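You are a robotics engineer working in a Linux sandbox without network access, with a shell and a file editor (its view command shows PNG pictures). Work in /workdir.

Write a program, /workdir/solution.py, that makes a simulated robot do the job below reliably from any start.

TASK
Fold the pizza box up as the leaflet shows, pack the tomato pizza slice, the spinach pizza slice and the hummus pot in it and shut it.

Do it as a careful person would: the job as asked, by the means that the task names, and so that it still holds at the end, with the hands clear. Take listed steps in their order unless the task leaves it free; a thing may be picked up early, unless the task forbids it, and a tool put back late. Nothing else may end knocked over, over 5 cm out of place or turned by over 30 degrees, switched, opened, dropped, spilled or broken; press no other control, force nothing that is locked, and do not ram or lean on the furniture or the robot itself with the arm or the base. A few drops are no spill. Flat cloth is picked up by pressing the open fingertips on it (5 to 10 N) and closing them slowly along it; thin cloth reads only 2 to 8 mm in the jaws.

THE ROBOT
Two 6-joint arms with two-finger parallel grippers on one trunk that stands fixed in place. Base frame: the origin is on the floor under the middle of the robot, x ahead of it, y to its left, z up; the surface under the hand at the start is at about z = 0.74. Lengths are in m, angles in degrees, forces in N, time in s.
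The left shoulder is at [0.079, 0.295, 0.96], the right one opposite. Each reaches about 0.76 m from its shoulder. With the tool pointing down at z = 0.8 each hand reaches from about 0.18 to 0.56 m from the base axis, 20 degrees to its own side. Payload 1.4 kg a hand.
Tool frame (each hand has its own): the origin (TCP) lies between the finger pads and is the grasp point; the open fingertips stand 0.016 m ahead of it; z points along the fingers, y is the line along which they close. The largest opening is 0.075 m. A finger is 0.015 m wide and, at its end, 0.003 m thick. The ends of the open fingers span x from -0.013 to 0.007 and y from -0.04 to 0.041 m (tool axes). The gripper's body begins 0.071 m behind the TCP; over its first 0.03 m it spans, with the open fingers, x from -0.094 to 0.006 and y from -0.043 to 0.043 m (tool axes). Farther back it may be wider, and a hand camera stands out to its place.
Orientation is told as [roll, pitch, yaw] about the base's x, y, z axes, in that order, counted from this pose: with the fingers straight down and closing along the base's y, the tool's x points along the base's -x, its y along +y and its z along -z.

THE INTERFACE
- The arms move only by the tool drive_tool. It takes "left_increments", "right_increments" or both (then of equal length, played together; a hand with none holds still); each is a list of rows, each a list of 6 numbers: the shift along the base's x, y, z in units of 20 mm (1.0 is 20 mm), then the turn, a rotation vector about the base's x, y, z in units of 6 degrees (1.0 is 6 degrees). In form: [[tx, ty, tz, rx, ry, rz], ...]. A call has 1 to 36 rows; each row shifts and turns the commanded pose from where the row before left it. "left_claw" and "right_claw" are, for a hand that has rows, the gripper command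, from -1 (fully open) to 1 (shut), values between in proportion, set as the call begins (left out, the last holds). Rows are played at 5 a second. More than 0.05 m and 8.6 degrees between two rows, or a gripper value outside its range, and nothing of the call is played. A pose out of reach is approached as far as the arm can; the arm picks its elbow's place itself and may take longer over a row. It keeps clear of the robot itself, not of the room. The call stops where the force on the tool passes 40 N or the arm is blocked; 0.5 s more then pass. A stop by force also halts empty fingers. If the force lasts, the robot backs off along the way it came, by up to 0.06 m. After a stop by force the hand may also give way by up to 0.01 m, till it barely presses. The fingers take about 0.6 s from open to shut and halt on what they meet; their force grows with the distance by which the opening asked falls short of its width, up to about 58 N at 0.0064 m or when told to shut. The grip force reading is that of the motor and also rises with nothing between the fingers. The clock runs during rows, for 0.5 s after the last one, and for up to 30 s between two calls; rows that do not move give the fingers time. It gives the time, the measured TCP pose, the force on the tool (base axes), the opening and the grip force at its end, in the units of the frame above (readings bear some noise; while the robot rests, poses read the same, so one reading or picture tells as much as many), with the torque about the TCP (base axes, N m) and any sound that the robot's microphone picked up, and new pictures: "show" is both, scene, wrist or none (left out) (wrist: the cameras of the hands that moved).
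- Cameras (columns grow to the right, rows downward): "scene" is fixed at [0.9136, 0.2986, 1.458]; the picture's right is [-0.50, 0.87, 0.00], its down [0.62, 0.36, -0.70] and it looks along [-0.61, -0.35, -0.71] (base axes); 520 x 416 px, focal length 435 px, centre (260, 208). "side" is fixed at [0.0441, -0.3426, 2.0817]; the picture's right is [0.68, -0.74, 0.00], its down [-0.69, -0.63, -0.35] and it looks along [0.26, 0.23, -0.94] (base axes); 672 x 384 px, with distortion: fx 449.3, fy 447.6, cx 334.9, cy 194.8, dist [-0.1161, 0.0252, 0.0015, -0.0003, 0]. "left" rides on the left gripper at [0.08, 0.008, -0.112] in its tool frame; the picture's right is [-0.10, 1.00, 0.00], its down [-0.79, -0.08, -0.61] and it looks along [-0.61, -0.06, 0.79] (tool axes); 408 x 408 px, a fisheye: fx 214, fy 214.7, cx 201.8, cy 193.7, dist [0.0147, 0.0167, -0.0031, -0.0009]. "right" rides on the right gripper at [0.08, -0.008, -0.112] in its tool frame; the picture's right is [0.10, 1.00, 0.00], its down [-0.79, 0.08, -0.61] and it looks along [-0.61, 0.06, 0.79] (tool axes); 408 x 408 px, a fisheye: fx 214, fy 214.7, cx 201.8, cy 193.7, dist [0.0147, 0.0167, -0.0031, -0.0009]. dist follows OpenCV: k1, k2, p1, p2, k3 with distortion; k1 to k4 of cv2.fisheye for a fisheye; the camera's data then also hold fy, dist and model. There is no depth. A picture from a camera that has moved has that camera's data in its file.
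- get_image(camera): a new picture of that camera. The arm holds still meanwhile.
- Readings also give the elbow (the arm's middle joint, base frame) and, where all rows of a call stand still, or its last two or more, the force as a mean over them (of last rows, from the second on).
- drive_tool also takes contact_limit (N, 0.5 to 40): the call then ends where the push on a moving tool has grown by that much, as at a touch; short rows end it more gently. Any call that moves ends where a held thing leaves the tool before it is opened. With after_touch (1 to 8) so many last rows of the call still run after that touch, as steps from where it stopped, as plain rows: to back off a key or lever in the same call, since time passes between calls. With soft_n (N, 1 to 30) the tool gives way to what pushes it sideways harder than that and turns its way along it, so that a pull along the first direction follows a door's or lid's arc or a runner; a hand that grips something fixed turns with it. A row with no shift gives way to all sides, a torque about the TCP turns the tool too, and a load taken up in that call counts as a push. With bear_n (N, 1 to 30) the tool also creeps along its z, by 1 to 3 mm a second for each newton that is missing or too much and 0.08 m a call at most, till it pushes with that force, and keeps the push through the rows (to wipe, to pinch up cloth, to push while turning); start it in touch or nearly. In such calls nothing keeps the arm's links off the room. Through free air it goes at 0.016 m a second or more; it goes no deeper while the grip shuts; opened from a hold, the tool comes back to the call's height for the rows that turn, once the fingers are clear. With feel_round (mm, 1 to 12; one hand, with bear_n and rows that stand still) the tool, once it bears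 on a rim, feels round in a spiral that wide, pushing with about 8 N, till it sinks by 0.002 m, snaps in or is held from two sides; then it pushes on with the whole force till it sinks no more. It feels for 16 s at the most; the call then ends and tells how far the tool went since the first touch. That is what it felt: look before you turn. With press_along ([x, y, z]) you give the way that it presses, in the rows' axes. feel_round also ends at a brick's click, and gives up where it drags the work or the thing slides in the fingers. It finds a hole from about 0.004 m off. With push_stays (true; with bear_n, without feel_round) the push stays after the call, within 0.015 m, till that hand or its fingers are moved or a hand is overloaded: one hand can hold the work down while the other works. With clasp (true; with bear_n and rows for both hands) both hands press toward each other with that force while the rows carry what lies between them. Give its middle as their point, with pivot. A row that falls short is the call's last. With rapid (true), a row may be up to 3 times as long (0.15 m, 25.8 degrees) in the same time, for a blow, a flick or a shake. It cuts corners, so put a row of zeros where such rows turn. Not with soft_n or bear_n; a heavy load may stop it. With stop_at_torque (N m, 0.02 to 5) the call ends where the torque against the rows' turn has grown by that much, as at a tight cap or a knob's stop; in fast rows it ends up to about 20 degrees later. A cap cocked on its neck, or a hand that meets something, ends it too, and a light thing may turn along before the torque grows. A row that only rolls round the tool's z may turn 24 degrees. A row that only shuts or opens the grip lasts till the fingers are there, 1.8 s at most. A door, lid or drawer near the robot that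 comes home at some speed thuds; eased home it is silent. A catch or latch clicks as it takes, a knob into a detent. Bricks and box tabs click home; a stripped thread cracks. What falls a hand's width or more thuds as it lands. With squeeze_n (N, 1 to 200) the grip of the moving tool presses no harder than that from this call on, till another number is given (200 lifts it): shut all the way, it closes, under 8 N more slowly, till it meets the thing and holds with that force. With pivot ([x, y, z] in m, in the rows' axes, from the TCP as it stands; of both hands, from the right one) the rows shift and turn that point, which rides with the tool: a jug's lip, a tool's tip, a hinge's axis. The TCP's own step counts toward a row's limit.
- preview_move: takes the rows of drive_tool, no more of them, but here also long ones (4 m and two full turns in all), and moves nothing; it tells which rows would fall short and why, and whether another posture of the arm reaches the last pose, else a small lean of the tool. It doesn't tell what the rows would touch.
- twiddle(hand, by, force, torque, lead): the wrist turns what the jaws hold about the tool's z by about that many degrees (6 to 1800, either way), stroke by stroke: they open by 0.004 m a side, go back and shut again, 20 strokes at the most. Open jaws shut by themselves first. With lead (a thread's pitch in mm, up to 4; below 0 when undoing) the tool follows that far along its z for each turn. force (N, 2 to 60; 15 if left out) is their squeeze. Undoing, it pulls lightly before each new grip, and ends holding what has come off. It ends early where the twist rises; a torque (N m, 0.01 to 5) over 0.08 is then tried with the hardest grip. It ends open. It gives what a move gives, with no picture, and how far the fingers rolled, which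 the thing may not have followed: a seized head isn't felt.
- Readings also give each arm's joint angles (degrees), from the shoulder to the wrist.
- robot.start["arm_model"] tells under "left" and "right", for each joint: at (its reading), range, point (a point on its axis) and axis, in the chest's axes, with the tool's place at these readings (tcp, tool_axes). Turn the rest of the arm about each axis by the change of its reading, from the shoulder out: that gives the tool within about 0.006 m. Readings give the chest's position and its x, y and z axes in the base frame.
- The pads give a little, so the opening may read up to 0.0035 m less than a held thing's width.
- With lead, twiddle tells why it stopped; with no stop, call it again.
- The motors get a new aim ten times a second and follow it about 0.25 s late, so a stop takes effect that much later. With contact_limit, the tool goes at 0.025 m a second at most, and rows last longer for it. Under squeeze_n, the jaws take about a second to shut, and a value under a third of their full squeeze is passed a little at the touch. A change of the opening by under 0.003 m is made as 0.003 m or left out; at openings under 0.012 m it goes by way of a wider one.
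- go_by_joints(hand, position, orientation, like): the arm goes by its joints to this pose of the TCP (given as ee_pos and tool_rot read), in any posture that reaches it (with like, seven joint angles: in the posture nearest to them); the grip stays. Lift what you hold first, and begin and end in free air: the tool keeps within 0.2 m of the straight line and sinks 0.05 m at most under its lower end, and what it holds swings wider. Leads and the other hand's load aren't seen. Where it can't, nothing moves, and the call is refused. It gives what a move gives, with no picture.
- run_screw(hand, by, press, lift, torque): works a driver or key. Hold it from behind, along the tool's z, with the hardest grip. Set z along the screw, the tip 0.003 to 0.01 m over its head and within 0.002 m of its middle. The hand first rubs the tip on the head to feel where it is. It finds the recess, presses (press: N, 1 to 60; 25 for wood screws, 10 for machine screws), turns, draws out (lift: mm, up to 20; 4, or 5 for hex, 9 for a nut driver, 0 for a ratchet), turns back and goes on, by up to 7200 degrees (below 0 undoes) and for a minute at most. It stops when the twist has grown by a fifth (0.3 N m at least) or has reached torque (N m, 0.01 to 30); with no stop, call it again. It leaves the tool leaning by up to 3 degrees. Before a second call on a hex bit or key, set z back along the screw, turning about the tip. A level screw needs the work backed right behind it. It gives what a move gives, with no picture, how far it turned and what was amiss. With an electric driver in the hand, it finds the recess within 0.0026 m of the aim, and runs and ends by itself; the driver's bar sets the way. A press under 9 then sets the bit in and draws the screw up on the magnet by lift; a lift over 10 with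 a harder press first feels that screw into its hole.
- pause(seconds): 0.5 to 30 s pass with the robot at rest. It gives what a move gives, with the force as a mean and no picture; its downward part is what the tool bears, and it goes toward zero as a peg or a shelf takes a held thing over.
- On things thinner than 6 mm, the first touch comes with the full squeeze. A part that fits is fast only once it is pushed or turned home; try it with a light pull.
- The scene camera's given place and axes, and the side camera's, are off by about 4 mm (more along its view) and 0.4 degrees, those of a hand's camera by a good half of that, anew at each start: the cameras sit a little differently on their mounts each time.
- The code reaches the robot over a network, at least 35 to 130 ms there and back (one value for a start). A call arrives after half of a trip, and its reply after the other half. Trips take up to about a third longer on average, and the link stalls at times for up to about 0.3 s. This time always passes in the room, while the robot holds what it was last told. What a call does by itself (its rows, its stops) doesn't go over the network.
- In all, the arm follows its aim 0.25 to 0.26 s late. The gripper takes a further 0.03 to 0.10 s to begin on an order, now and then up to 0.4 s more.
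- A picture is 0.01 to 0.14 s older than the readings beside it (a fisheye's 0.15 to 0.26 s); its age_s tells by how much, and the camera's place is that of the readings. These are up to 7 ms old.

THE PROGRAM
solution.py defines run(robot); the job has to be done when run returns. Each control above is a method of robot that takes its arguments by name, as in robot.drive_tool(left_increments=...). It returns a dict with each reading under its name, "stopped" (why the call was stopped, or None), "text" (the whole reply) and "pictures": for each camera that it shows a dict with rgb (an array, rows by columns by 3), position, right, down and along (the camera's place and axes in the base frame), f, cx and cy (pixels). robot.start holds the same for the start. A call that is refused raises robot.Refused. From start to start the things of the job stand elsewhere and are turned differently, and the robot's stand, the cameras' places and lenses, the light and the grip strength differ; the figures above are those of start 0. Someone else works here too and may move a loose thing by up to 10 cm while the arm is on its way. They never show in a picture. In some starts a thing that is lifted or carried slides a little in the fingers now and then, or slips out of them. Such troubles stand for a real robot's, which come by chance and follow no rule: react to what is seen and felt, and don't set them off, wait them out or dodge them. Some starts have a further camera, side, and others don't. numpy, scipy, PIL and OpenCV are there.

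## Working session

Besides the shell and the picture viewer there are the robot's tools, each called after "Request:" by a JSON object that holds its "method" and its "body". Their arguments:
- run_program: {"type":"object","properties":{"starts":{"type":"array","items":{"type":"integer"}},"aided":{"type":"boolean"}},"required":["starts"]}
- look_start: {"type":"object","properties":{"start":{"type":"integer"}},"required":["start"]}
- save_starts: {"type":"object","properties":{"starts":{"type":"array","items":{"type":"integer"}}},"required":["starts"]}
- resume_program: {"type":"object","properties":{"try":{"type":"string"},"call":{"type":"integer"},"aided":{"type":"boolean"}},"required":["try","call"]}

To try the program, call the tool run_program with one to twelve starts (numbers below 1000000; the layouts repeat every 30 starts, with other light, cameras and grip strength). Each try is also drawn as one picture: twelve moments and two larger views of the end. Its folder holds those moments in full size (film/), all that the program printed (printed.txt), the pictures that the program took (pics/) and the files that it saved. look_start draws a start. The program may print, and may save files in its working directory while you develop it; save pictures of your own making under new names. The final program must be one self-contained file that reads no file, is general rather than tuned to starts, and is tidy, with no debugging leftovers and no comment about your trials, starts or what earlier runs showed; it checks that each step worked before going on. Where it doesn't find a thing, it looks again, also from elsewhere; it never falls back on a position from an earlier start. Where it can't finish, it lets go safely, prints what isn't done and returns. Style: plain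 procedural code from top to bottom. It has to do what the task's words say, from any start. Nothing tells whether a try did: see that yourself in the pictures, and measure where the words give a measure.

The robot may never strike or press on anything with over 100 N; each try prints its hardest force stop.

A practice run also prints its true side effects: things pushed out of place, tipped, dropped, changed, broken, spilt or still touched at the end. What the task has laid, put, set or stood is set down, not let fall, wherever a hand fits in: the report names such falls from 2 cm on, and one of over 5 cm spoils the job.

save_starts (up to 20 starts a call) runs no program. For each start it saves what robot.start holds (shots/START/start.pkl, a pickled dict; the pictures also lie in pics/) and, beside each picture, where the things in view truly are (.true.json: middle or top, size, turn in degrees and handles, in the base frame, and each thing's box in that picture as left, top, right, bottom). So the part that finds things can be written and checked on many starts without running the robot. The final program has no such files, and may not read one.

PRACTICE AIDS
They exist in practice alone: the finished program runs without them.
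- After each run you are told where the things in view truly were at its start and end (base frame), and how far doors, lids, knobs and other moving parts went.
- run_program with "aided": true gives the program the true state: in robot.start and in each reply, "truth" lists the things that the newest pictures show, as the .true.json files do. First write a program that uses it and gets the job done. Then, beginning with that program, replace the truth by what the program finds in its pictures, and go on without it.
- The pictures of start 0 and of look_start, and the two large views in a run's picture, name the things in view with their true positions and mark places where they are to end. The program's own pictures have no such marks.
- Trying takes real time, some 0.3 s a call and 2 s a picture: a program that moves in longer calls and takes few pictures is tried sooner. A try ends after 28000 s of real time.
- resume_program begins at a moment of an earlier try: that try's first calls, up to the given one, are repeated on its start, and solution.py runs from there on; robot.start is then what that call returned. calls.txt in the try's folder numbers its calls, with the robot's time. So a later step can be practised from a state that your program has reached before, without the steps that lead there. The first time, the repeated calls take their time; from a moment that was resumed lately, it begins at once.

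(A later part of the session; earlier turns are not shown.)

```bash
cd /workdir; ls; cat tmp/s.sh; cat tmp/o.sh; cat tmp/all.txt; wc -l src/*.py
```

```text
build.py
final.py
lib.py
old
pics
runs
shots
solution.py
src
start0
tmp
#!/bin/bash
# s.sh RUN : one line per start
for d in $(ls -d /workdir/runs/$1_start* | sort -t t -k4 -n); do
  echo "$(basename $d): $(grep -E '^> |^ *! |DONE|Error|STOPPED' $d/out.txt | grep -v '^ *> clear' | sed -E -e 's/^> (raise_|fold_|stand_)?//' -e 's/ pizza slice//' -e 's/ +/ /g' -e 's/STOPPED stopped in row [0-9]+/STOP/' | cut -c1-75 | uniq | tr '\n' ';') $(tail -1 $d/out.txt | cut -c5-)"
done
#!/bin/bash
# o.sh RUN_START [from] [to] [width]
d=$(ls -d /workdir/runs/*$1 | tail -1); sed -n "${2:-1},${3:-400}p" $d/out.txt | sed -E -e 's/ +/ /g' -e 's/\[ /[/g' -e 's/ \]/]/g' -e 's/\. / /g' -e 's/\.\]/]/g' -e 's/ box \[[^]]*\] -?[0-9]+//' | cut -c1-${4:-170}
try:
    survey()
    for step in (raise_near_side, raise_far_side, fold_ears, fold_front, raise_lid_parts, stand_back):
        until_done(step, step.__name__, 4)
    until_done(pack_next, "pack", 8)
    print(food_truth())
    until_done(shut_lid, "lid", 3)
    print("ALL DONE", food_truth())
except NotDone as e:
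    print("NOT DONE", e)
clear_hands()
   162 src/a_geom.py
   402 src/b_track.py
   345 src/c_arm.py
   240 src/d_see.py
   243 src/dev.py
   166 src/e_place.py
   411 src/f_fold.py
   342 src/g_pack.py
   110 src/h_shut.py
    54 src/i_main.py
  2475 total
```

```bash
cd /workdir; tmp/s.sh 104 2>&1 | cut -c1-220 | head -150
```

```text
104_start13: survey ;near_side ; STOP (left hand): the arm was blocked (hand on something outside); the com; ! Halted the move was cut short again and again;near_side ; STOP (left hand): the arm was blocked (hand on some
104_start19: survey ;near_side ;far_side ; STOP (right hand): the arm was blocked (hand on something outside); the co; STOP (right hand): the held thing left the tool; the commanded pose is now; ! Halted the arm would me
104_start20: survey ;near_side ; STOP (left hand): the arm was blocked (hand on something outside); the com; ! Halted a push could not be kept up;near_side ;far_side ; STOP (right hand): the force on the tool passed its 
104_start21: survey ;near_side ;far_side ;ears ;front ;lid_parts ; STOP (right hand): the arm was blocked (hand on something outside); the co;back ;pack_next ;shut_lid ;ALL DONE t [-23. -37. 11.] 91 | s [-24. 30. 11.] 91
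104_start22: survey ;near_side ; STOP (right hand): the force on the tool passed its limit at 40 N (the rea; ! Halted stopped in row 2 (right hand): the force on the tool passed its l;near_side ;far_side ;ears ;front ;li
104_start23: survey ;near_side ;far_side ;ears ;front ;lid_parts ; STOP (right hand): the arm was blocked (hand on something outside); the co;lid_parts ; STOP (right hand): the arm was blocked (hand on something outside)
104_start24: survey ;near_side ;far_side ; STOP (right hand): the arm was blocked (hand on something outside); the co; STOP (right hand): the force on the tool passed its limit at 40 N (the rea; ! Halted stopped in row 1
104_start25: survey ;near_side ; STOP (left hand): the arm was blocked; the commanded pose is now the measu;far_side ;ears ; ! Halted the hand did not come down on the box;ears ; ! Halted the box has been moved;ears ;fro
104_start26: survey ;near_side ;far_side ;ears ;front ;lid_parts ; STOP (right hand): the arm was blocked (hand on something outside); the co;lid_parts ; STOP (right hand): the arm was blocked (hand on something outside)
104_start27: survey ;near_side ; STOP (left hand): the arm was blocked (hand on something outside); the com;far_side ;ears ; ! Halted the arm would meet the other arm;  call 255 t 483.6 real 396 s cpu 33 s
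104_start28: survey ;near_side ; STOP (left hand): the arm was blocked (hand on something outside); the com;far_side ; STOP (right hand): the held thing left the tool; the commanded pose is now;ears ;front ;lid_parts ; S
104_start29: survey ;near_side ;far_side ;ears ;front ; STOP (left hand): the force on the tool passed its limit at 40 N (the read; ! Halted the arm would meet the other arm;  call 290 t 583.9 real 458 s cpu 35 s
```

```bash
cd /workdir; cat src/a_geom.py src/c_arm.py
```

```text
import re
from itertools import product

import numpy as np
import cv2
from scipy.optimize import lsq_linear
from scipy.sparse.csgraph import dijkstra
from scipy.spatial import cKDTree
from scipy.spatial.transform import Rotation


# ---------------------------------------------------------------- poses

def unit(v):
    v = np.asarray(v, float)
    return v / np.linalg.norm(v)


def cosd(angle):
    return np.cos(np.radians(angle))


def sind(angle):
    return np.sin(np.radians(angle))


def mm(*values):
    return np.array(values, float) / 1000


def turn(vector_deg):
    return cv2.Rodrigues(np.radians(np.asarray(vector_deg, float)))[0]


def turn_vector(matrix):
    return Rotation.from_matrix(matrix).as_rotvec(degrees=True)


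def pose(position=(0, 0, 0), matrix=None):
    T = np.eye(4)
    T[:3, 3] = position
    if matrix is not None:
        T[:3, :3] = matrix
    return T


def inverse(T):
    return pose(-T[:3, :3].T @ T[:3, 3], T[:3, :3].T)


def apply(T, points):
    return np.asarray(points, float) @ T[:3, :3].T + T[:3, 3]


def about(point, vector_deg):
    """The motion that turns space about a line through a point."""
    R = turn(vector_deg)
    return pose(np.asarray(point, float) - R @ np.asarray(point, float), R)


def tool_matrix(roll, pitch, yaw):
    return Rotation.from_euler("xyz", [roll, pitch, yaw], degrees=True).as_matrix() @ np.diag([-1.0, 1.0, -1.0])


def read_pose(reply, hand):
    return pose(reply[hand + "_ee_pos"], tool_matrix(*reply[hand + "_tool_rot"]))


# ---------------------------------------------------------------- cameras

def camera_pose(picture):
    axes = np.stack([picture["right"], picture["down"], picture["along"]], 1)
    u, _, vt = np.linalg.svd(axes)
    return pose(picture["position"], u @ vt)


def project(picture, points):
    """Pixels of points that are given in the camera's own frame."""
    x, y, z = points[..., 0], points[..., 1], points[..., 2]
    if picture.get("model") == "fisheye":
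        k = picture["dist"]
        r = np.hypot(x, y) + 1e-12
        angle = np.minimum(np.arctan2(r, z), 1.5)
        a2 = angle * angle
        scale = angle * (1 + a2 * (k[0] + a2 * (k[1] + a2 * (k[2] + a2 * k[3])))) / r
        x, y = x * scale, y * scale
    else:
        z = np.maximum(z, 1e-3)
        x, y = np.clip(x / z, -1.5, 1.5), np.clip(y / z, -1.5, 1.5)
        if picture.get("dist") is not None:
            k1, k2, p1, p2, k3 = picture["dist"]
            r2 = x * x + y * y
            scale = 1 + r2 * (k1 + r2 * (k2 + r2 * k3))
            x, y = (x * scale + 2 * p1 * x * y + p2 * (r2 + 2 * x * x),
                    y * scale + p1 * (r2 + 2 * y * y) + 2 * p2 * x * y)
    return np.stack([picture["f"] * x + picture["cx"], picture.get("fy", picture["f"]) * y + picture["cy"]], -1)


def sample(image, pixels):
    flat = pixels.reshape(-1, pixels.shape[-2], 2).astype(np.float32)
    values = cv2.remap(image, flat[..., 0], flat[..., 1], cv2.INTER_LINEAR, borderMode=cv2.BORDER_CONSTANT)
    return values.reshape(pixels.shape[:-1] + image.shape[2:])


# ---------------------------------------------------------------- the blank
# Box frame, in m: origin on the table under the floor's middle, x to the far side wall, y to the front wall.

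CARD = 0.0026
MID = CARD / 2


def mirrored(half):
    return half + [(-x, y) for x, y in reversed(half)]


def blank_panels():
    """name: (parent, point on the crease, axis of the fold, outline), as the blank lies flat."""
    panels = {
        "floor": (None, (0, 0), (1, 0), mirrored([(91.5, -81.5), (91.5, 81.5)])),
        "front": ("floor", (0, 81.5), (1, 0), mirrored([(91.5, 81.5), (91.5, 130.6)])),
        "top": ("front", (0, 130.6), (1, 0), mirrored([(88.2, 130.6), (88.2, 137.4)])),
        "inner": ("top", (0, 137.4), (1, 0), mirrored([(88.2, 137.4), (86.2, 184.2), (67, 184.2), (65, 187),
                                                        (35, 187), (33, 184.2)])),
        "back": ("floor", (0, -81.5), (-1, 0), mirrored([(91.5, -130.8), (91.5, -81.5)])),
        "lid": ("back", (0, -130.8), (-1, 0), mirrored([(87, -284.2), (87, -130.8)])),
        "flap": ("lid", (0, -284.2), (-1, 0), mirrored([(70.5, -324.5), (82, -284.2)])),
    }
    for name, s in (("far", 1), ("near", -1)):
        def side(points):
            return [(s * x, y) for x, y in points][::s]
        panels[name + " side"] = ("floor", (s * 91.5, 0), (0, -s),
                                  side([(91.5, -78.3), (140.6, -78.3), (140.6, 78.3), (91.5, 78.3)]))
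        panels[name + " front ear"] = (name + " side", (0, 78.3), (1, 0),
                                       side([(94.5, 78.3), (138.8, 78.3), (138.8, 119), (128, 137.5), (94.5, 137.5)]))
        panels[name + " back ear"] = (name + " side", (0, -78.3), (-1, 0),
                                      side([(94.5, -133.5), (128, -133.5), (138.8, -115), (138.8, -78.3), (94.5, -78.3)]))
        panels[name + " wing"] = ("lid", (s * 87, 0), (0, -s),
                                  side([(87, -275.7), (127.6, -261), (127.6, -180), (116.3, -157.7), (104.3, -143.7), (87, -135)]))
    return {name: (parent, np.array([*point, 0]) / 1000 + [0, 0, MID], np.array([*axis, 0.0]), np.array(outline) / 1000)
            for name, (parent, point, axis, outline) in panels.items()}


PANELS = blank_panels()
HINGES = [name for name in PANELS if name != "floor"]


def panel_poses(angles):
    """For each panel, the motion that takes it from where it lies flat to where it stands at these fold angles."""
    poses = {"floor": np.eye(4)}
    for name in HINGES:
        parent, point, axis, _ = PANELS[name]
        poses[name] = poses[parent] @ about(point, axis * angles.get(name, 0.0))
    return poses


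def inside(outline, points):
    """Which of the points lie within a polygon."""
    a, b = outline, np.roll(outline, -1, 0)
    x, y = points[..., 0, None], points[..., 1, None]
    spans = (a[:, 1] > y) != (b[:, 1] > y)
    cross = a[:, 0] + (y - a[:, 1]) * (b[:, 0] - a[:, 0]) / (b[:, 1] - a[:, 1] + 1e-15)
    return (spans & (x < cross)).sum(-1) % 2 == 1
from b_track import *


# ---------------------------------------------------------------- the arms

HANDS = ("left", "right")
OTHER = dict(zip(HANDS, HANDS[::-1]))
JOINTS = [0, 1, 3, 4, 5, 6]
STIFFNESS = np.array([80.0, 80, 80, 10, 10, 10])       # N m per radian
FLEX = np.array([0.03, 0.035, 0.065, 0.065, 0.1, 0])   # the share of a joint's give that its reading misses
MOST_LEAD, MOST_GAP = 15.0, 0.135                      # how far a command may lead: degrees a joint, m at the tool
STRETCHED, BENT = 24.0, 42.0                           # degrees: the straightest elbow that is of use, and for fine work
TIP = (0, 0, 16)                                       # mm: between the fingertips, in the tool's frame
WIDEST = 75.0                                          # mm
TABLE = 0.74
SHORTFALL = re.compile(r"out of reach.*\(row (\d+): (.*); short by ([\d.]+) m and ([\d.]+) degrees")

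world = {}                                             # the robot, its last reply and all that is known of the scene


class Halted(Exception):
    """A move ended against something, or what the hand worked on was not as it should be."""


class NotDone(Exception):
    """A step could not be finished."""


def start_arms(robot):
    reply = robot.start
    world.update(robot=robot, reply=reply, heard="")
    for hand in HANDS:
        model = reply["arm_model"][hand]
        chest = pose(reply["chest position"], np.array(reply["chest axes"]).T)
        u, _, vt = np.linalg.svd(chest[:3, :3] @ np.array(model["tool_axes"]).T)
        world[hand] = {
            "points": apply(chest, np.array(model["point"])[JOINTS]),
            "axes": np.array([unit(chest[:3, :3] @ model["axis"][k]) for k in JOINTS]),
            "at": np.array(model["at"])[JOINTS], "range": np.array(model["range"])[JOINTS],
            "tool": pose(apply(chest, model["tcp"]), u @ vt),
            "command": read_pose(reply, hand), "adrift": False,
            "offset": np.zeros(6),                     # true joint angles less those read
            "lag": np.array([[0.33, 1.05, 0.45, 0.55, 0.75, 0.45],           # command less reading, turning up
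                             [-0.37, -1.15, -0.9, -0.47, -0.8, -0.6]]),      # and turning down
            "push": np.zeros(6),                       # force and torque that the tool is asked to exert
        }
        world[hand]["range"][2, 0] = STRETCHED


def forward(hand, joints):
    """The tool's pose at these joint angles, and its Jacobian."""
    arm = world[hand]
    T, points, axes = np.eye(4), [], []
    for point, axis, angle in zip(arm["points"], arm["axes"], joints - arm["at"]):
        points.append(apply(T, point))
        axes.append(T[:3, :3] @ axis)
        T = T @ about(point, axis * angle)
    T = T @ arm["tool"]
    return T, np.hstack([np.cross(axes, T[:3, 3] - points), axes]).T


def pose_error(goal, T):
    return np.r_[goal[:3, 3] - T[:3, 3], cv2.Rodrigues(goal[:3, :3] @ T[:3, :3].T)[0].ravel()]


def solve(hand, goal, joints):
    """Joint angles for a tool pose, from a guess near by, and whether they meet it."""
    for _ in range(25):
        T, J = forward(hand, joints)
        error = pose_error(goal, T)
        if np.abs(error).max() < 2e-5:
            return joints, True
        step = np.degrees(np.linalg.solve(J.T @ J + 1e-6 * np.eye(6), J.T @ error))
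        joints = joints + step / max(1.0, np.abs(step).max() / 25)
    return joints, False


def reach_for(hand, goal, joints):
    """Joint angles for the next pose of a path; at the end of its reach, the tool leans rather than falls short."""
    limits = world[hand]["range"] + world[hand]["offset"][:, None] + [2, -2]
    found, met = solve(hand, goal, joints)
    if met and np.array_equal(found, np.clip(found, *limits.T)):
        return found
    weight = np.repeat([1, 0.04], 3)
    for _ in range(8):
        T, J = forward(hand, joints)
        error = pose_error(goal, T) * weight
        bounds = np.radians(limits.T - joints)
        joints = joints + 0.7 * np.degrees(lsq_linear(J * weight[:, None], error, bounds, "bvls").x)
    if np.linalg.norm(error) > 0.015:
        raise Halted("a pose is out of reach")
    return joints


def joint_room(hand, goal, elbow=STRETCHED):
    """By how many degrees the joints stay within their ranges at a pose; below zero where it is out of reach."""
    arm = world[hand]
    way = goal[:3, 3] - arm["points"][0]
    heading = np.degrees(np.arctan2(way[1], way[0])) * np.sign(arm["axes"][0][2])
    joints, met = solve(hand, goal, np.array([heading, 45.0, 90, 45, 90, 0]))
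    joints = (joints - arm["offset"] + 180) % 360 - 180
    return min(*(joints - arm["range"][:, 0]), *(arm["range"][:, 1] - joints), joints[2] - elbow) if met else -90.0


def read_joints(hand):
    reply = world["reply"]
    return solve(hand, read_pose(reply, hand), np.array(reply[hand + "_joint angles"])[JOINTS])[0]


def give(hand, joints, push):
    """How far each joint's command has to lead for the tool to push with this force and torque."""
    J = forward(hand, joints)[1]
    lead = J.T @ push / STIFFNESS
    return np.degrees(lead) / max(1.0, np.degrees(np.abs(lead).max()) / MOST_LEAD, np.linalg.norm(J[:3] @ lead) / MOST_GAP)


def true_joints(hand):
    joints = read_joints(hand) + world[hand]["offset"]
    return joints - FLEX * give(hand, joints, world[hand]["push"])


def true_pose(hand):
    return forward(hand, true_joints(hand))[0]


def correct(hand, T, joints):
    """Learn the joints' offsets from where the tool is found to be at these angles."""
    world[hand]["offset"] = world[hand]["offset"] + solve(hand, T, joints)[0] - joints


def opening(hand):
    return world["reply"][hand + "_opening"] * 1000


def wrench(T, at, force):
    """Force and torque about the TCP, for a force in the box's axes at a point of the tool (mm), and a torque if given."""
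    load = (np.r_[force, 0, 0, 0][:6].reshape(2, 3) @ world["box"][:3, :3].T).ravel()
    return load + np.r_[0, 0, 0, np.cross(T[:3, :3] @ mm(*at), load[:3])]


def between(a, b, step, turn_step=4.0):
    """Poses from after a up to b, evenly spaced."""
    shift, spin = b[:3, 3] - a[:3, 3], turn_vector(b[:3, :3] @ a[:3, :3].T)
    count = int(max(1, np.ceil(np.linalg.norm(shift) / step), np.ceil(np.linalg.norm(spin) / turn_step)))
    return [pose(a[:3, 3] + shift * k / count, turn(spin * k / count) @ a[:3, :3]) for k in range(1, count + 1)]


def command_pose(hand, joints):
    limits = world[hand]["range"]
    return forward(hand, np.clip(joints, limits[:, 0] + 1.5, limits[:, 1] - 1.5))[0]


def commands_for(hand, path, pushes):
    """Commands that make the soft, rubbing joints follow a path of true poses and exert the given pushes."""
    arm = world[hand]
    joints = [true_joints(hand)]
    for goal in path:
        joints.append(reach_for(hand, goal, joints[-1]))
    joints = np.array(joints)
    loads = [(1 + FLEX) * give(hand, q, push) for q, push in zip(joints, [arm["push"]] + pushes)]
    steps = np.diff(joints, axis=0)
    middle, half = arm["lag"].mean(0), (arm["lag"][0] - arm["lag"][1]) / 2
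    aims, lead = [], np.zeros(6)
    for k in range(len(steps)):
        ahead = steps[k:k + 3].sum(0) if k + 1 < len(steps) else steps[max(0, k - 2):].sum(0)
        lead = np.where(np.abs(ahead) > 0.06, np.sign(ahead), lead * 0.7)
        if k == 0:
            aims.append(joints[0] + middle + half * lead * 0.8 + loads[0])
        aims.append(joints[k + 1] + middle + half * lead + loads[k + 1])
    arm["push"] = pushes[-1]
    return [command_pose(hand, q - arm["offset"]) for q in aims], joints


def fell_short(hand, reply, poses):
    """After a row that the arm could not reach, note what is commanded now. Gives the poses left, moved off what was in the way."""
    row, reason, far, angle = SHORTFALL.search(reply["text"]).groups()
    a, b = poses[int(row) - 1:int(row) + 1]
    step = pose_error(b, a)
    sizes = np.array([np.linalg.norm(step[:3]) * 1000, np.degrees(np.linalg.norm(step[3:]))])
    share = np.clip(1 - sizes @ [float(far) * 1000, float(angle)] / (sizes @ sizes + 1e-9), 0, 1)
    world[hand].update(command=pose(a[:3, 3] + share * step[:3], turn(share * np.degrees(step[3:])) @ a[:3, :3]), adrift=True)
    if "body" not in reason and "joint" not in reason:
        raise Halted(reason)
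    away = [1, 0, 0] if "body" in reason else unit(world[hand]["points"][1] - b[:3, 3])
    return [pose(0.005 * np.array(away)) @ T for T in poses[int(row):]]


def play(hand, poses, jaws=None, **options):
    """Send commanded poses to a hand. Gives whether all were played; a push that is only held up is no reason to halt."""
    arm, shortfalls = world[hand], 0
    bearing = arm["push"].any() or np.linalg.norm(arm["command"][:3, 3] - world["reply"][hand + "_ee_pos"]) > 0.03
    if jaws is not None:
        options[hand + "_claw"] = float(np.clip(1 - 2 * jaws / WIDEST, -1, 1))
    while poses:
        path = [arm["command"]]
        for goal in poses:
            path += between(path[-1], goal, 0.045, 8.0)
        steps = [pose_error(b, a) for a, b in zip(path, path[1:37])]
        options[hand + "_increments"] = [np.r_[step[:3] / 0.02, np.degrees(step[3:]) / 6].round(5).tolist() for step in steps]
        arm["command"], poses = path[len(steps)], path[37:]
        reply = world["reply"] = world["robot"].drive_tool(**options)
        world["heard"] += " ".join(line for line in reply["text"].split("\n") if line.startswith("heard"))
        if reply["stopped"]:
            pushes = {one: world[one]["push"] for one in HANDS}
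            for one in HANDS:
                world[one].update(command=read_pose(reply, one), push=np.zeros(6), adrift=False)
            if pushes[OTHER[hand]].any():
                lean_on(OTHER[hand], pushes[OTHER[hand]])
            if "left the tool" in reply["stopped"] or "blocked" in reply["stopped"] and bearing:
                return False
            raise Halted(reply["stopped"])
        if SHORTFALL.search(reply["text"]):
            poses, shortfalls = fell_short(hand, reply, path), shortfalls + 1
            if shortfalls > 6:
                raise Halted("a pose was out of reach")
    return True


def restart_command(hand):
    """Make the commanded pose known again after the arm has fallen short of it."""
    reply = world["reply"]
    world["reply"] = world["robot"].go_by_joints(hand=hand, position=reply[hand + "_ee_pos"], orientation=reply[hand + "_tool_rot"],
                                                 like=reply[hand + "_joint angles"])
    world[hand].update(command=read_pose(reply, hand), push=np.zeros(6), adrift=False)


def lean_on(hand, push):
    """Exert a force and torque from where the tool stands."""
    arm = world[hand]
    for _ in range(3):
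        joints, arm["push"] = true_joints(hand), push
        if play(hand, [command_pose(hand, joints - arm["offset"] + arm["lag"].mean(0) + (1 + FLEX) * give(hand, joints, push))] * 2):
            return
    raise Halted("a push could not be kept up")


def follow(hand, path, push=(0, 0, 0), at=TIP, jaws=None, rest=1, fade=4, **options):
    """Take the tool along true poses, one a row, while its push (N, box axes) goes over to the given ones."""
    arm = world[hand]
    forces = np.broadcast_to(np.asarray(push, float), (len(path), np.shape(push)[-1]))
    for _ in range(4):
        shares = np.minimum(1, np.arange(1, len(path) + 1) / min(len(path), fade))
        pushes = [arm["push"] * (1 - share) + share * wrench(T, at, force) for T, force, share in zip(path, forces, shares)]
        commands, joints = commands_for(hand, path, pushes)
        if play(hand, commands + commands[-1:] * rest, jaws, **options):
            return joints
        here = true_pose(hand)
        nearest = np.argmin([np.linalg.norm(pose_error(T, here) * [1, 1, 1, 0.1, 0.1, 0.1]) for T in path])
        left = np.minimum(np.arange(nearest, max(len(path), nearest + 3)), len(path) - 1)
        path, forces = [path[k] for k in left], forces[left]
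    raise Halted("the move was cut short again and again")


def stay(hand, rows, push=(0, 0, 0), **options):
    follow(hand, [true_pose(hand)] * rows, push, **options)


def move(hand, *goals, step=0.02, **options):
    """Go through free air by way of these poses, easing in at the end, and learn how far the joints lag."""
    arm, path = world[hand], [true_pose(hand)]
    for goal in goals:
        if len(path) == 1 or np.abs(pose_error(goal, path[-1])).max() > 1e-4:
            path += between(path[-1], goal, step, 5.0)
    last = pose_error(path[-1], path[-2])
    ending = [pose(path[-1][:3, 3] - last[:3] * f, turn(-np.degrees(last[3:]) * f) @ path[-1][:3, :3]) for f in (0.45, 0.15, 0)]
    joints = follow(hand, path[1:-1] + ending, **options)
    if len(joints) > 4 and joints[-4:, 2].min() > BENT + 12 and "push" not in options and not arm["adrift"]:
        reached = read_joints(hand)
        lag, last = solve(hand, arm["command"], reached)[0] - reached, joints[-1] - joints[-4]
        for j in np.where((np.abs(last) > 0.4) & (np.abs(last) < 5))[0]:
            way = int(last[j] < 0)
            if abs(lag[j] - arm["lag"][way, j]) < 1.0:
                arm["lag"][way, j] += 0.3 * np.clip(lag[j] - arm["lag"][way, j], -0.5, 0.5)


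def settle(hand, goal, within=1.2):
    """Nudge the tool till it is within so many mm of its goal; a joint that has hardly any way to go is left alone."""
    arm = world[hand]
    weight = np.array([1000, 1000, 700, 60, 60, 40.0])
    middle, half = arm["lag"].mean(0), (arm["lag"][0] - arm["lag"][1]) / 2
    for _ in range(4):
        joints = read_joints(hand)
        T, J = forward(hand, joints + arm["offset"])
        error = pose_error(goal, T) * weight
        if np.linalg.norm(error[:3]) < within and np.linalg.norm(error[3:]) < 1.5:
            break
        used = np.ones(6, bool)
        while True:
            step = np.zeros(6)
            step[used] = np.degrees(np.linalg.lstsq(J[:, used] * weight[:, None], error, rcond=0.002)[0])
            size = np.where(used, np.abs(step), np.inf)
            if size.min() > 0.2 or used.sum() == 2:
                break
            used[size.argmin()] = False
        aims = [joints + middle + f * step + g * half * np.sign(step) for f, g in ((0, 0.6), (0.6, 0.9), (1, 0.95))]
        play(hand, [command_pose(hand, q) for q in aims])


def steer(hand, path, pushes, at=TIP, extra=(0, 0, 0), gain=0.5, **options):
    """Follow a short stretch in touch with the work. Gives the push to add on the next one, to make up what it fell short."""
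    pushes = np.array(pushes, float)
    pushes[..., :3] += extra
    follow(hand, path, pushes, at, **options)
    T, J = forward(hand, true_joints(hand))
    J = J[:3] + np.cross(J[3:].T, T[:3, :3] @ mm(*at)).T
    short = apply(path[-1], mm(*at)) - apply(T, mm(*at))
    more = np.clip(gain * np.linalg.solve(J @ (J / STIFFNESS).T, short) @ world["box"][:3, :3], -1.5, 1.5)
    world[hand]["push"] = world[hand]["push"] + wrench(T, at, more)
    return extra + more


# Poses over the box are given in mm in its frame.

def facing(yaw=0, lean=0, tilt=0):
    """The tool's axes: turned by yaw, its fingertips tilted away from the robot and then leant toward the front wall."""
    return turn([lean, 0, 0]) @ turn([0, -tilt, 0]) @ tool_matrix(0, 0, yaw)


def spot(point, axes, at=TIP, frame=None):
    """The tool's pose that has a point of it at a place over the box, or in another frame."""
    return (world["box"] if frame is None else frame) @ pose(mm(*point) - axes @ mm(*at), axes)


def where(hand, at=TIP):
    return apply(inverse(world["box"]) @ true_pose(hand), mm(*at)) * 1000


def raised(T, height):
    return pose(mm(0, 0, height)) @ T


def lifted(T, height):
    """The pose, raised if need be till the fingertips are so many mm over the table."""
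    return raised(T, max(0, height - (apply(T, mm(*TIP))[2] - TABLE) * 1000))


def approach(hand, goal, height=105, **options):
    """Go to a pose by way of a safe height."""
    move(hand, lifted(true_pose(hand), height), lifted(goal, height), goal, step=0.03, **options)


def stretches(way, rows):
    """The rows of numbers that lead evenly from each line of a table to the next."""
    way = np.array(way, float)
    return [np.linspace(a, b, rows + 1)[1:] for a, b in zip(way, way[1:])]
```

```bash
cd /workdir; cat src/e_place.py src/i_main.py
```

```text
from d_see import *


# ---------------------------------------------------------------- holding the box and sliding it to where it can be worked on

TRUNK = 0.187                                          # m: the least x for any part of a hand; more when it bears down
FOLLOWS = 0.8                                          # the share of a drag under the fingertips that the blank goes along


def press_down(hand, u, v, axes, press, jaws=0):
    """Set the fingertips on a flat part of the box and bear down on it."""
    approach(hand, spot((u, v, 95), axes), jaws=jaws, squeeze_n=200)
    look(hand)
    move(hand, spot((u, v, 15), axes))
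    settle(hand, spot((u, v, 15), axes), 2)
    move(hand, spot((u, v, 4.5), axes), step=0.004, push=(0, 0, 0))
    follow(hand, [spot((u, v, 4.5), axes)] * 4, (0, 0, -press / 2))
    brace(hand, (0, 0, -press))
    if np.linalg.norm(where(hand) - (u, v, 4)) > 20:
        raise Halted("the hand did not come down on the box")


def brace(hand, force):
    lean_on(hand, wrench(true_pose(hand), TIP, force))


def let_up(hand, height=100):
    T = true_pose(hand)
    follow(hand, [T] * 4 + [raised(T, 3), raised(T, 8)])
    move(hand, lifted(T, height))


def park(hand, **options):
    goal = over_table(0.3, 0.25 if hand == "left" else -0.28, 0.98, 15)
    if np.linalg.norm(true_pose(hand)[:3, 3] - goal[:3, 3]) > 0.02:
        approach(hand, goal, 225 if world["angles"]["back"] > 20 else 130, **options)
    if world[hand]["adrift"]:
        restart_command(hand)


def hand_points(jaws):
    """Points on the outside of a hand, in the tool's frame."""
    side = np.array([(7, jaws / 2 + 3, 16), (7, jaws / 2 + 24, -55), (7, 43, -100), (-94, 43, -100), (-94, 43, -65), (-8, jaws / 2 + 3, 16)])
    face = np.linspace(side[[0, 5]], [(-14, jaws / 2 + 24, -55), (-38, jaws / 2 + 22, -55)], 6)
    camera = [(x, 20, z) for x in (66, 94) for z in (-98, -126)] + [(50, 5, -135), (25, 5, -155)]
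    points = np.vstack([*np.linspace(side, np.roll(side, 1, 0), 6, endpoint=False), *face, camera, (-44, 40, -170), (-44, 45, -220)])
    return np.vstack([points, points * [1, -1, 1]]) / 1000


def clearance(things, points):
    """How many mm these points keep from the other things and from the wall."""
    return 1000 * min(things.query(points, distance_upper_bound=0.05)[0].min(), 0.05, points[:, 1].min() - world["wall"])


# For each stage: the best place for the box (x, y, heading), a point of it that the table has to bear,
# and the hands' hardest poses there (hand, fingertips, yaw, lean, tilt, jaws).
STATIONS = {
    "start": ((0.38, -0.135, 8), (-104, 0), [
        ("right", (-114, 0, 0), 90, 0, 0, 50), ("right", (-110, 0, 20), 90, 0, -42, 50), ("right", (-112, -35, 5), 90, 28, 0, 75),
        ("left", (0, 60, 3), 0, -35, 12, 0), ("left", (0, 60, 95), 0, -35, 12, 0)]),
    "sides": ((0.38, -0.135, 8), (-60, 50), [
        ("right", (121, 0, 0), 90, 0, 0, 62), ("right", (121, 0, 95), 90, 0, 0, 62),
        ("right", (0, 166, 0), 0, 0, 0, 62), ("right", (0, 166, 95), 0, 0, 0, 62),
        ("right", (118, -35, 5), 90, 28, 0, 75), ("right", (-91, 0, 30), 90, 0, 0, 40), ("left", (-45, 50, 3), 0, -35, 0, 0)]),
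    "ears": ((0.38, -0.135, 8), (-50, 0), [
        ("right", (88, 122, 31), -75, 0, 0, 50), ("right", (88, 122, 100), -75, 0, 0, 50), ("right", (100, -122, 100), 90, 0, 0, 50),
        ("right", (-92, -111, 31), -90, 0, 0, 50), ("right", (-100, 111, 100), 100, 0, 0, 50), ("right", (77, 36, 31), 72, 0, 0, 0),
        ("left", (55, 172, 3), 0, -42, 0, 0)]),
    "front": ((0.38, -0.135, 8), (-45, 80), [
        ("left", (-10, 197, 2), 0, -30, 0, 0), ("left", (-10, 131, 4), 0, 12, 15, 0), ("left", (-10, 104, 35), 0, -40, 15, 75),
        ("left", (-10, 68, 25), 0, 0, 15, 36), ("left", (-10, 78, 100), 0, 0, 15, 36), ("left", (-10, 110, 105), 0, 5, 15, 36),
        ("left", (0, 78, 90), -90, -8, 0, 60), ("right", (-10, -35, 3), 0, 17, 0, 0)]),
    "near wing": ((0.38, -0.05, 6), (-104, -220), [
        ("right", (-105, -220, 18), 90, 0, -42, 42), ("right", (-107, -220, 0), 90, 0, 0, 42), ("right", (-107, -220, 95), 90, 0, 0, 42)]),
    "lid": ((0.38, -0.05, 6), (-75, -220), [
        ("right", (112, -220, 0), 90, 0, 0, 54), ("right", (112, -220, 95), 90, 0, 0, 54),
        ("right", (0, -309, 0), 0, 0, 0, 75), ("right", (-100, -187, 5), 90, 12, 0, 75), ("right", (-54, -304, 80), 0, 15, 30, 66),
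        ("right", (-20, -57, 215), 0, -22, 30, 0), ("right", (-20, -210, 160), 0, -52, 30, 0),
        ("left", (0, -58, 3), 0, -20, 0, 0), ("left", (0, -58, 95), 0, -20, 0, 0), ("left", (0, -10, 3), 0, -27, 8, 0)]),
    "pack": ((0.38, -0.05, 6), (-70, 0), [
        ("left", (-27, -37, 5), 0, 0, 21, 55), ("left", (-27, -37, 75), 0, 0, 7, 55), ("left", (53, -4, 5), 0, 0, 23, 60),
        ("left", (53, -4, 75), 0, 0, 23, 60)]),
    "shut": ((0.38, -0.05, 6), (-70, 0), [
        ("right", (0, -272, 205), 0, 15, 0, 0), ("right", (0, -246, 87), 0, 26, 0, 0), ("right", (0, -138, 90), 0, 45, 0, 75),
        ("right", (0, -38, 48), 0, 10, 0, 75), ("left", (0, 110, 38), 0, -33, 8, 0), ("left", (0, 70, 70), 0, -20, 8, 0)]),
}


def station_cost(stage, box, things, enough):
    """How ill a place for the box suits a stage: too near to things, the wall or the table's edge, or out of reach."""
    _, borne, poses = STATIONS[stage]
    edges, now = box_points(box), box_points(world["box"])
    short = [10 - clearance(things, edges), 1000 * (edges[:, 0].max() - world["far limit"]),
             12 - 1000 * (apply(box, mm(*borne, 0))[0] - world["near edge"]),
             min(6, clearance(things, now)) - clearance(things, np.vstack([box_points(T) for T in between(world["box"], box, 0.02, 6)]))]
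    cost = (np.maximum(0, short) ** 2).sum() / 2
    for hand, point, yaw, lean, tilt, jaws in poses:
        if cost < enough:
            T = spot(point, facing(yaw, lean, tilt), frame=box)
            points = apply(T, hand_points(jaws))
            cost += max(0, 10 - clearance(things, points), 1000 * (TRUNK - points[points[:, 2] < 0.88, 0].min(initial=1)) + 30 * (point[2] < 4)) ** 2 / 2
            cost += min(100, max(0, 4 - joint_room(hand, T)) ** 2)
    return cost


def choose_station(stage):
    """The place for the box that suits a stage best; where it stands, unless another is clearly better."""
    best, things, scale = STATIONS[stage][0], obstacles(), (0.025, 0.035, 7)
    spins = np.arange(-6, 5) * 4.0 if wall_stands() else heading(world["box"]) - best[2]
    steps = np.stack(np.meshgrid(np.arange(-6, 10) * 0.01, np.arange(-12, 10) * 0.0125, spins), -1).reshape(-1, 3)
    chosen = world["box"]
    steps = np.vstack([steps, np.r_[chosen[:2, 3], heading(chosen)] - best])
    costs = ((steps / scale)[:, :2 + wall_stands()] ** 2).sum(1)
    least = 0.8 * costs[-1] + station_cost(stage, chosen, things, np.inf) - 3
    for k in np.argsort(costs):
        if costs[k] < least:
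            x, y, angle = best + steps[k]
            box = pose([x, y, TABLE], turn([0, 0, angle]))
            cost = costs[k] + station_cost(stage, box, things, least - costs[k])
            if cost < least:
                chosen, least = box, cost
    return chosen


def wall_stands():
    return world["angles"]["near side"] > 70


def carry_box(goal):
    """Pinch the near side wall and take the box to another place."""
    def at(z):
        return spot((-91.5 - 36 * cosd(world["angles"]["near side"]), 0, z), facing(90))

    approach("right", at(90), jaws=40, squeeze_n=200)
    look("right")
    move("right", at(31), step=0.01)
    settle("right", at(30), 2)
    follow("right", [at(30)] * 5, jaws=0, squeeze_n=40)
    grip = inverse(world["box"]) @ true_pose("right")
    try:
        follow("right", [T @ grip for T in between(world["box"], goal, 0.008, 2.5)])
        settle("right", goal @ grip, 2)
    finally:
        world["box"] = level(true_pose("right") @ inverse(grip))
    stay("right", 3, jaws=40, squeeze_n=200)
    move("right", lifted(true_pose("right"), 110))
    look("right", *world["cameras"], shift=0.008)


def slide_blank(goal):
    """Slide the flat blank along under the fingertips; it follows them only in part, and does not turn."""
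    press_down("right", -20, -25, facing(0, 0, 12), 8)
    T, way = true_pose("right"), (goal - world["box"])[:3, 3]
    follow("right", between(T, pose(way / FOLLOWS) @ T, 0.003), 3.3 * unit(way) @ world["box"][:3, :3] - [0, 0, 8], fade=1)
    world["box"] = level(pose((true_pose("right") - T)[:3, 3] * FOLLOWS) @ world["box"])
    let_up("right", 130)
    look("right", *world["cameras"], shift=0.005 + 0.3 * np.linalg.norm(way))


def place_box(stage):
    for _ in range(4):
        goal = choose_station(stage)
        if np.linalg.norm(pose_error(goal, world["box"]) * [1, 1, 1, 0.2, 0.2, 0.2]) < 0.008:
            break
        park("left")
        (carry_box if wall_stands() else slide_blank)(goal)
from h_shut import *


# ---------------------------------------------------------------- the job

def clear_hands():
    """Let go of the box, and take both hands up and away."""
    for hand in HANDS:
        stay(hand, 4, jaws=opening(hand) + 12 if opening(hand) > 1 else None, squeeze_n=200)
    for hand in sorted(HANDS, key=lambda hand: -true_pose(hand)[2, 3]):
        if where(hand)[2] < 200:
            move(hand, true_pose(hand) @ pose([0, 0, -0.04]))
        park(hand)


def look_all_round():
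    """See how the box stands, from one place after another."""
    for x, y in ((0.3, 0.12), (0.36, 0.04), (0.26, 0.2)):
        move("left", over_table(x, y, 0.98, 15), jaws=WIDEST, step=0.03)
        try:
            look("left", "right", *world["cameras"], shift=0.15)
            return
        except Halted:
            pass
    raise NotDone("the box was lost from sight")


def until_done(step, failure, tries=4):
    """A step does what is still missing of it, and tells whether it is then seen to be done."""
    for _ in range(tries):
        try:
            if step():
                return
        except Halted:
            clear_hands()
            look_all_round()
    raise NotDone(failure)


def run(robot):
    start_arms(robot)
    try:
        survey()
        until_done(raise_near_side, "the near side wall is not up")
        until_done(raise_far_side, "the far side wall is not up")
        until_done(fold_ears, "the ears are not folded in")
        until_done(fold_front, "the front wall is not rolled over and latched")
        until_done(raise_lid_parts, "the lid's wings and flap are not up")
        until_done(stand_back, "the back wall is not up")
        until_done(pack_next, "not all of the food is packed", 12)
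        until_done(shut_lid, "the lid is not shut")
    except (NotDone, Halted, robot.Refused) as trouble:
        print("Not done:", trouble)
    clear_hands()
```

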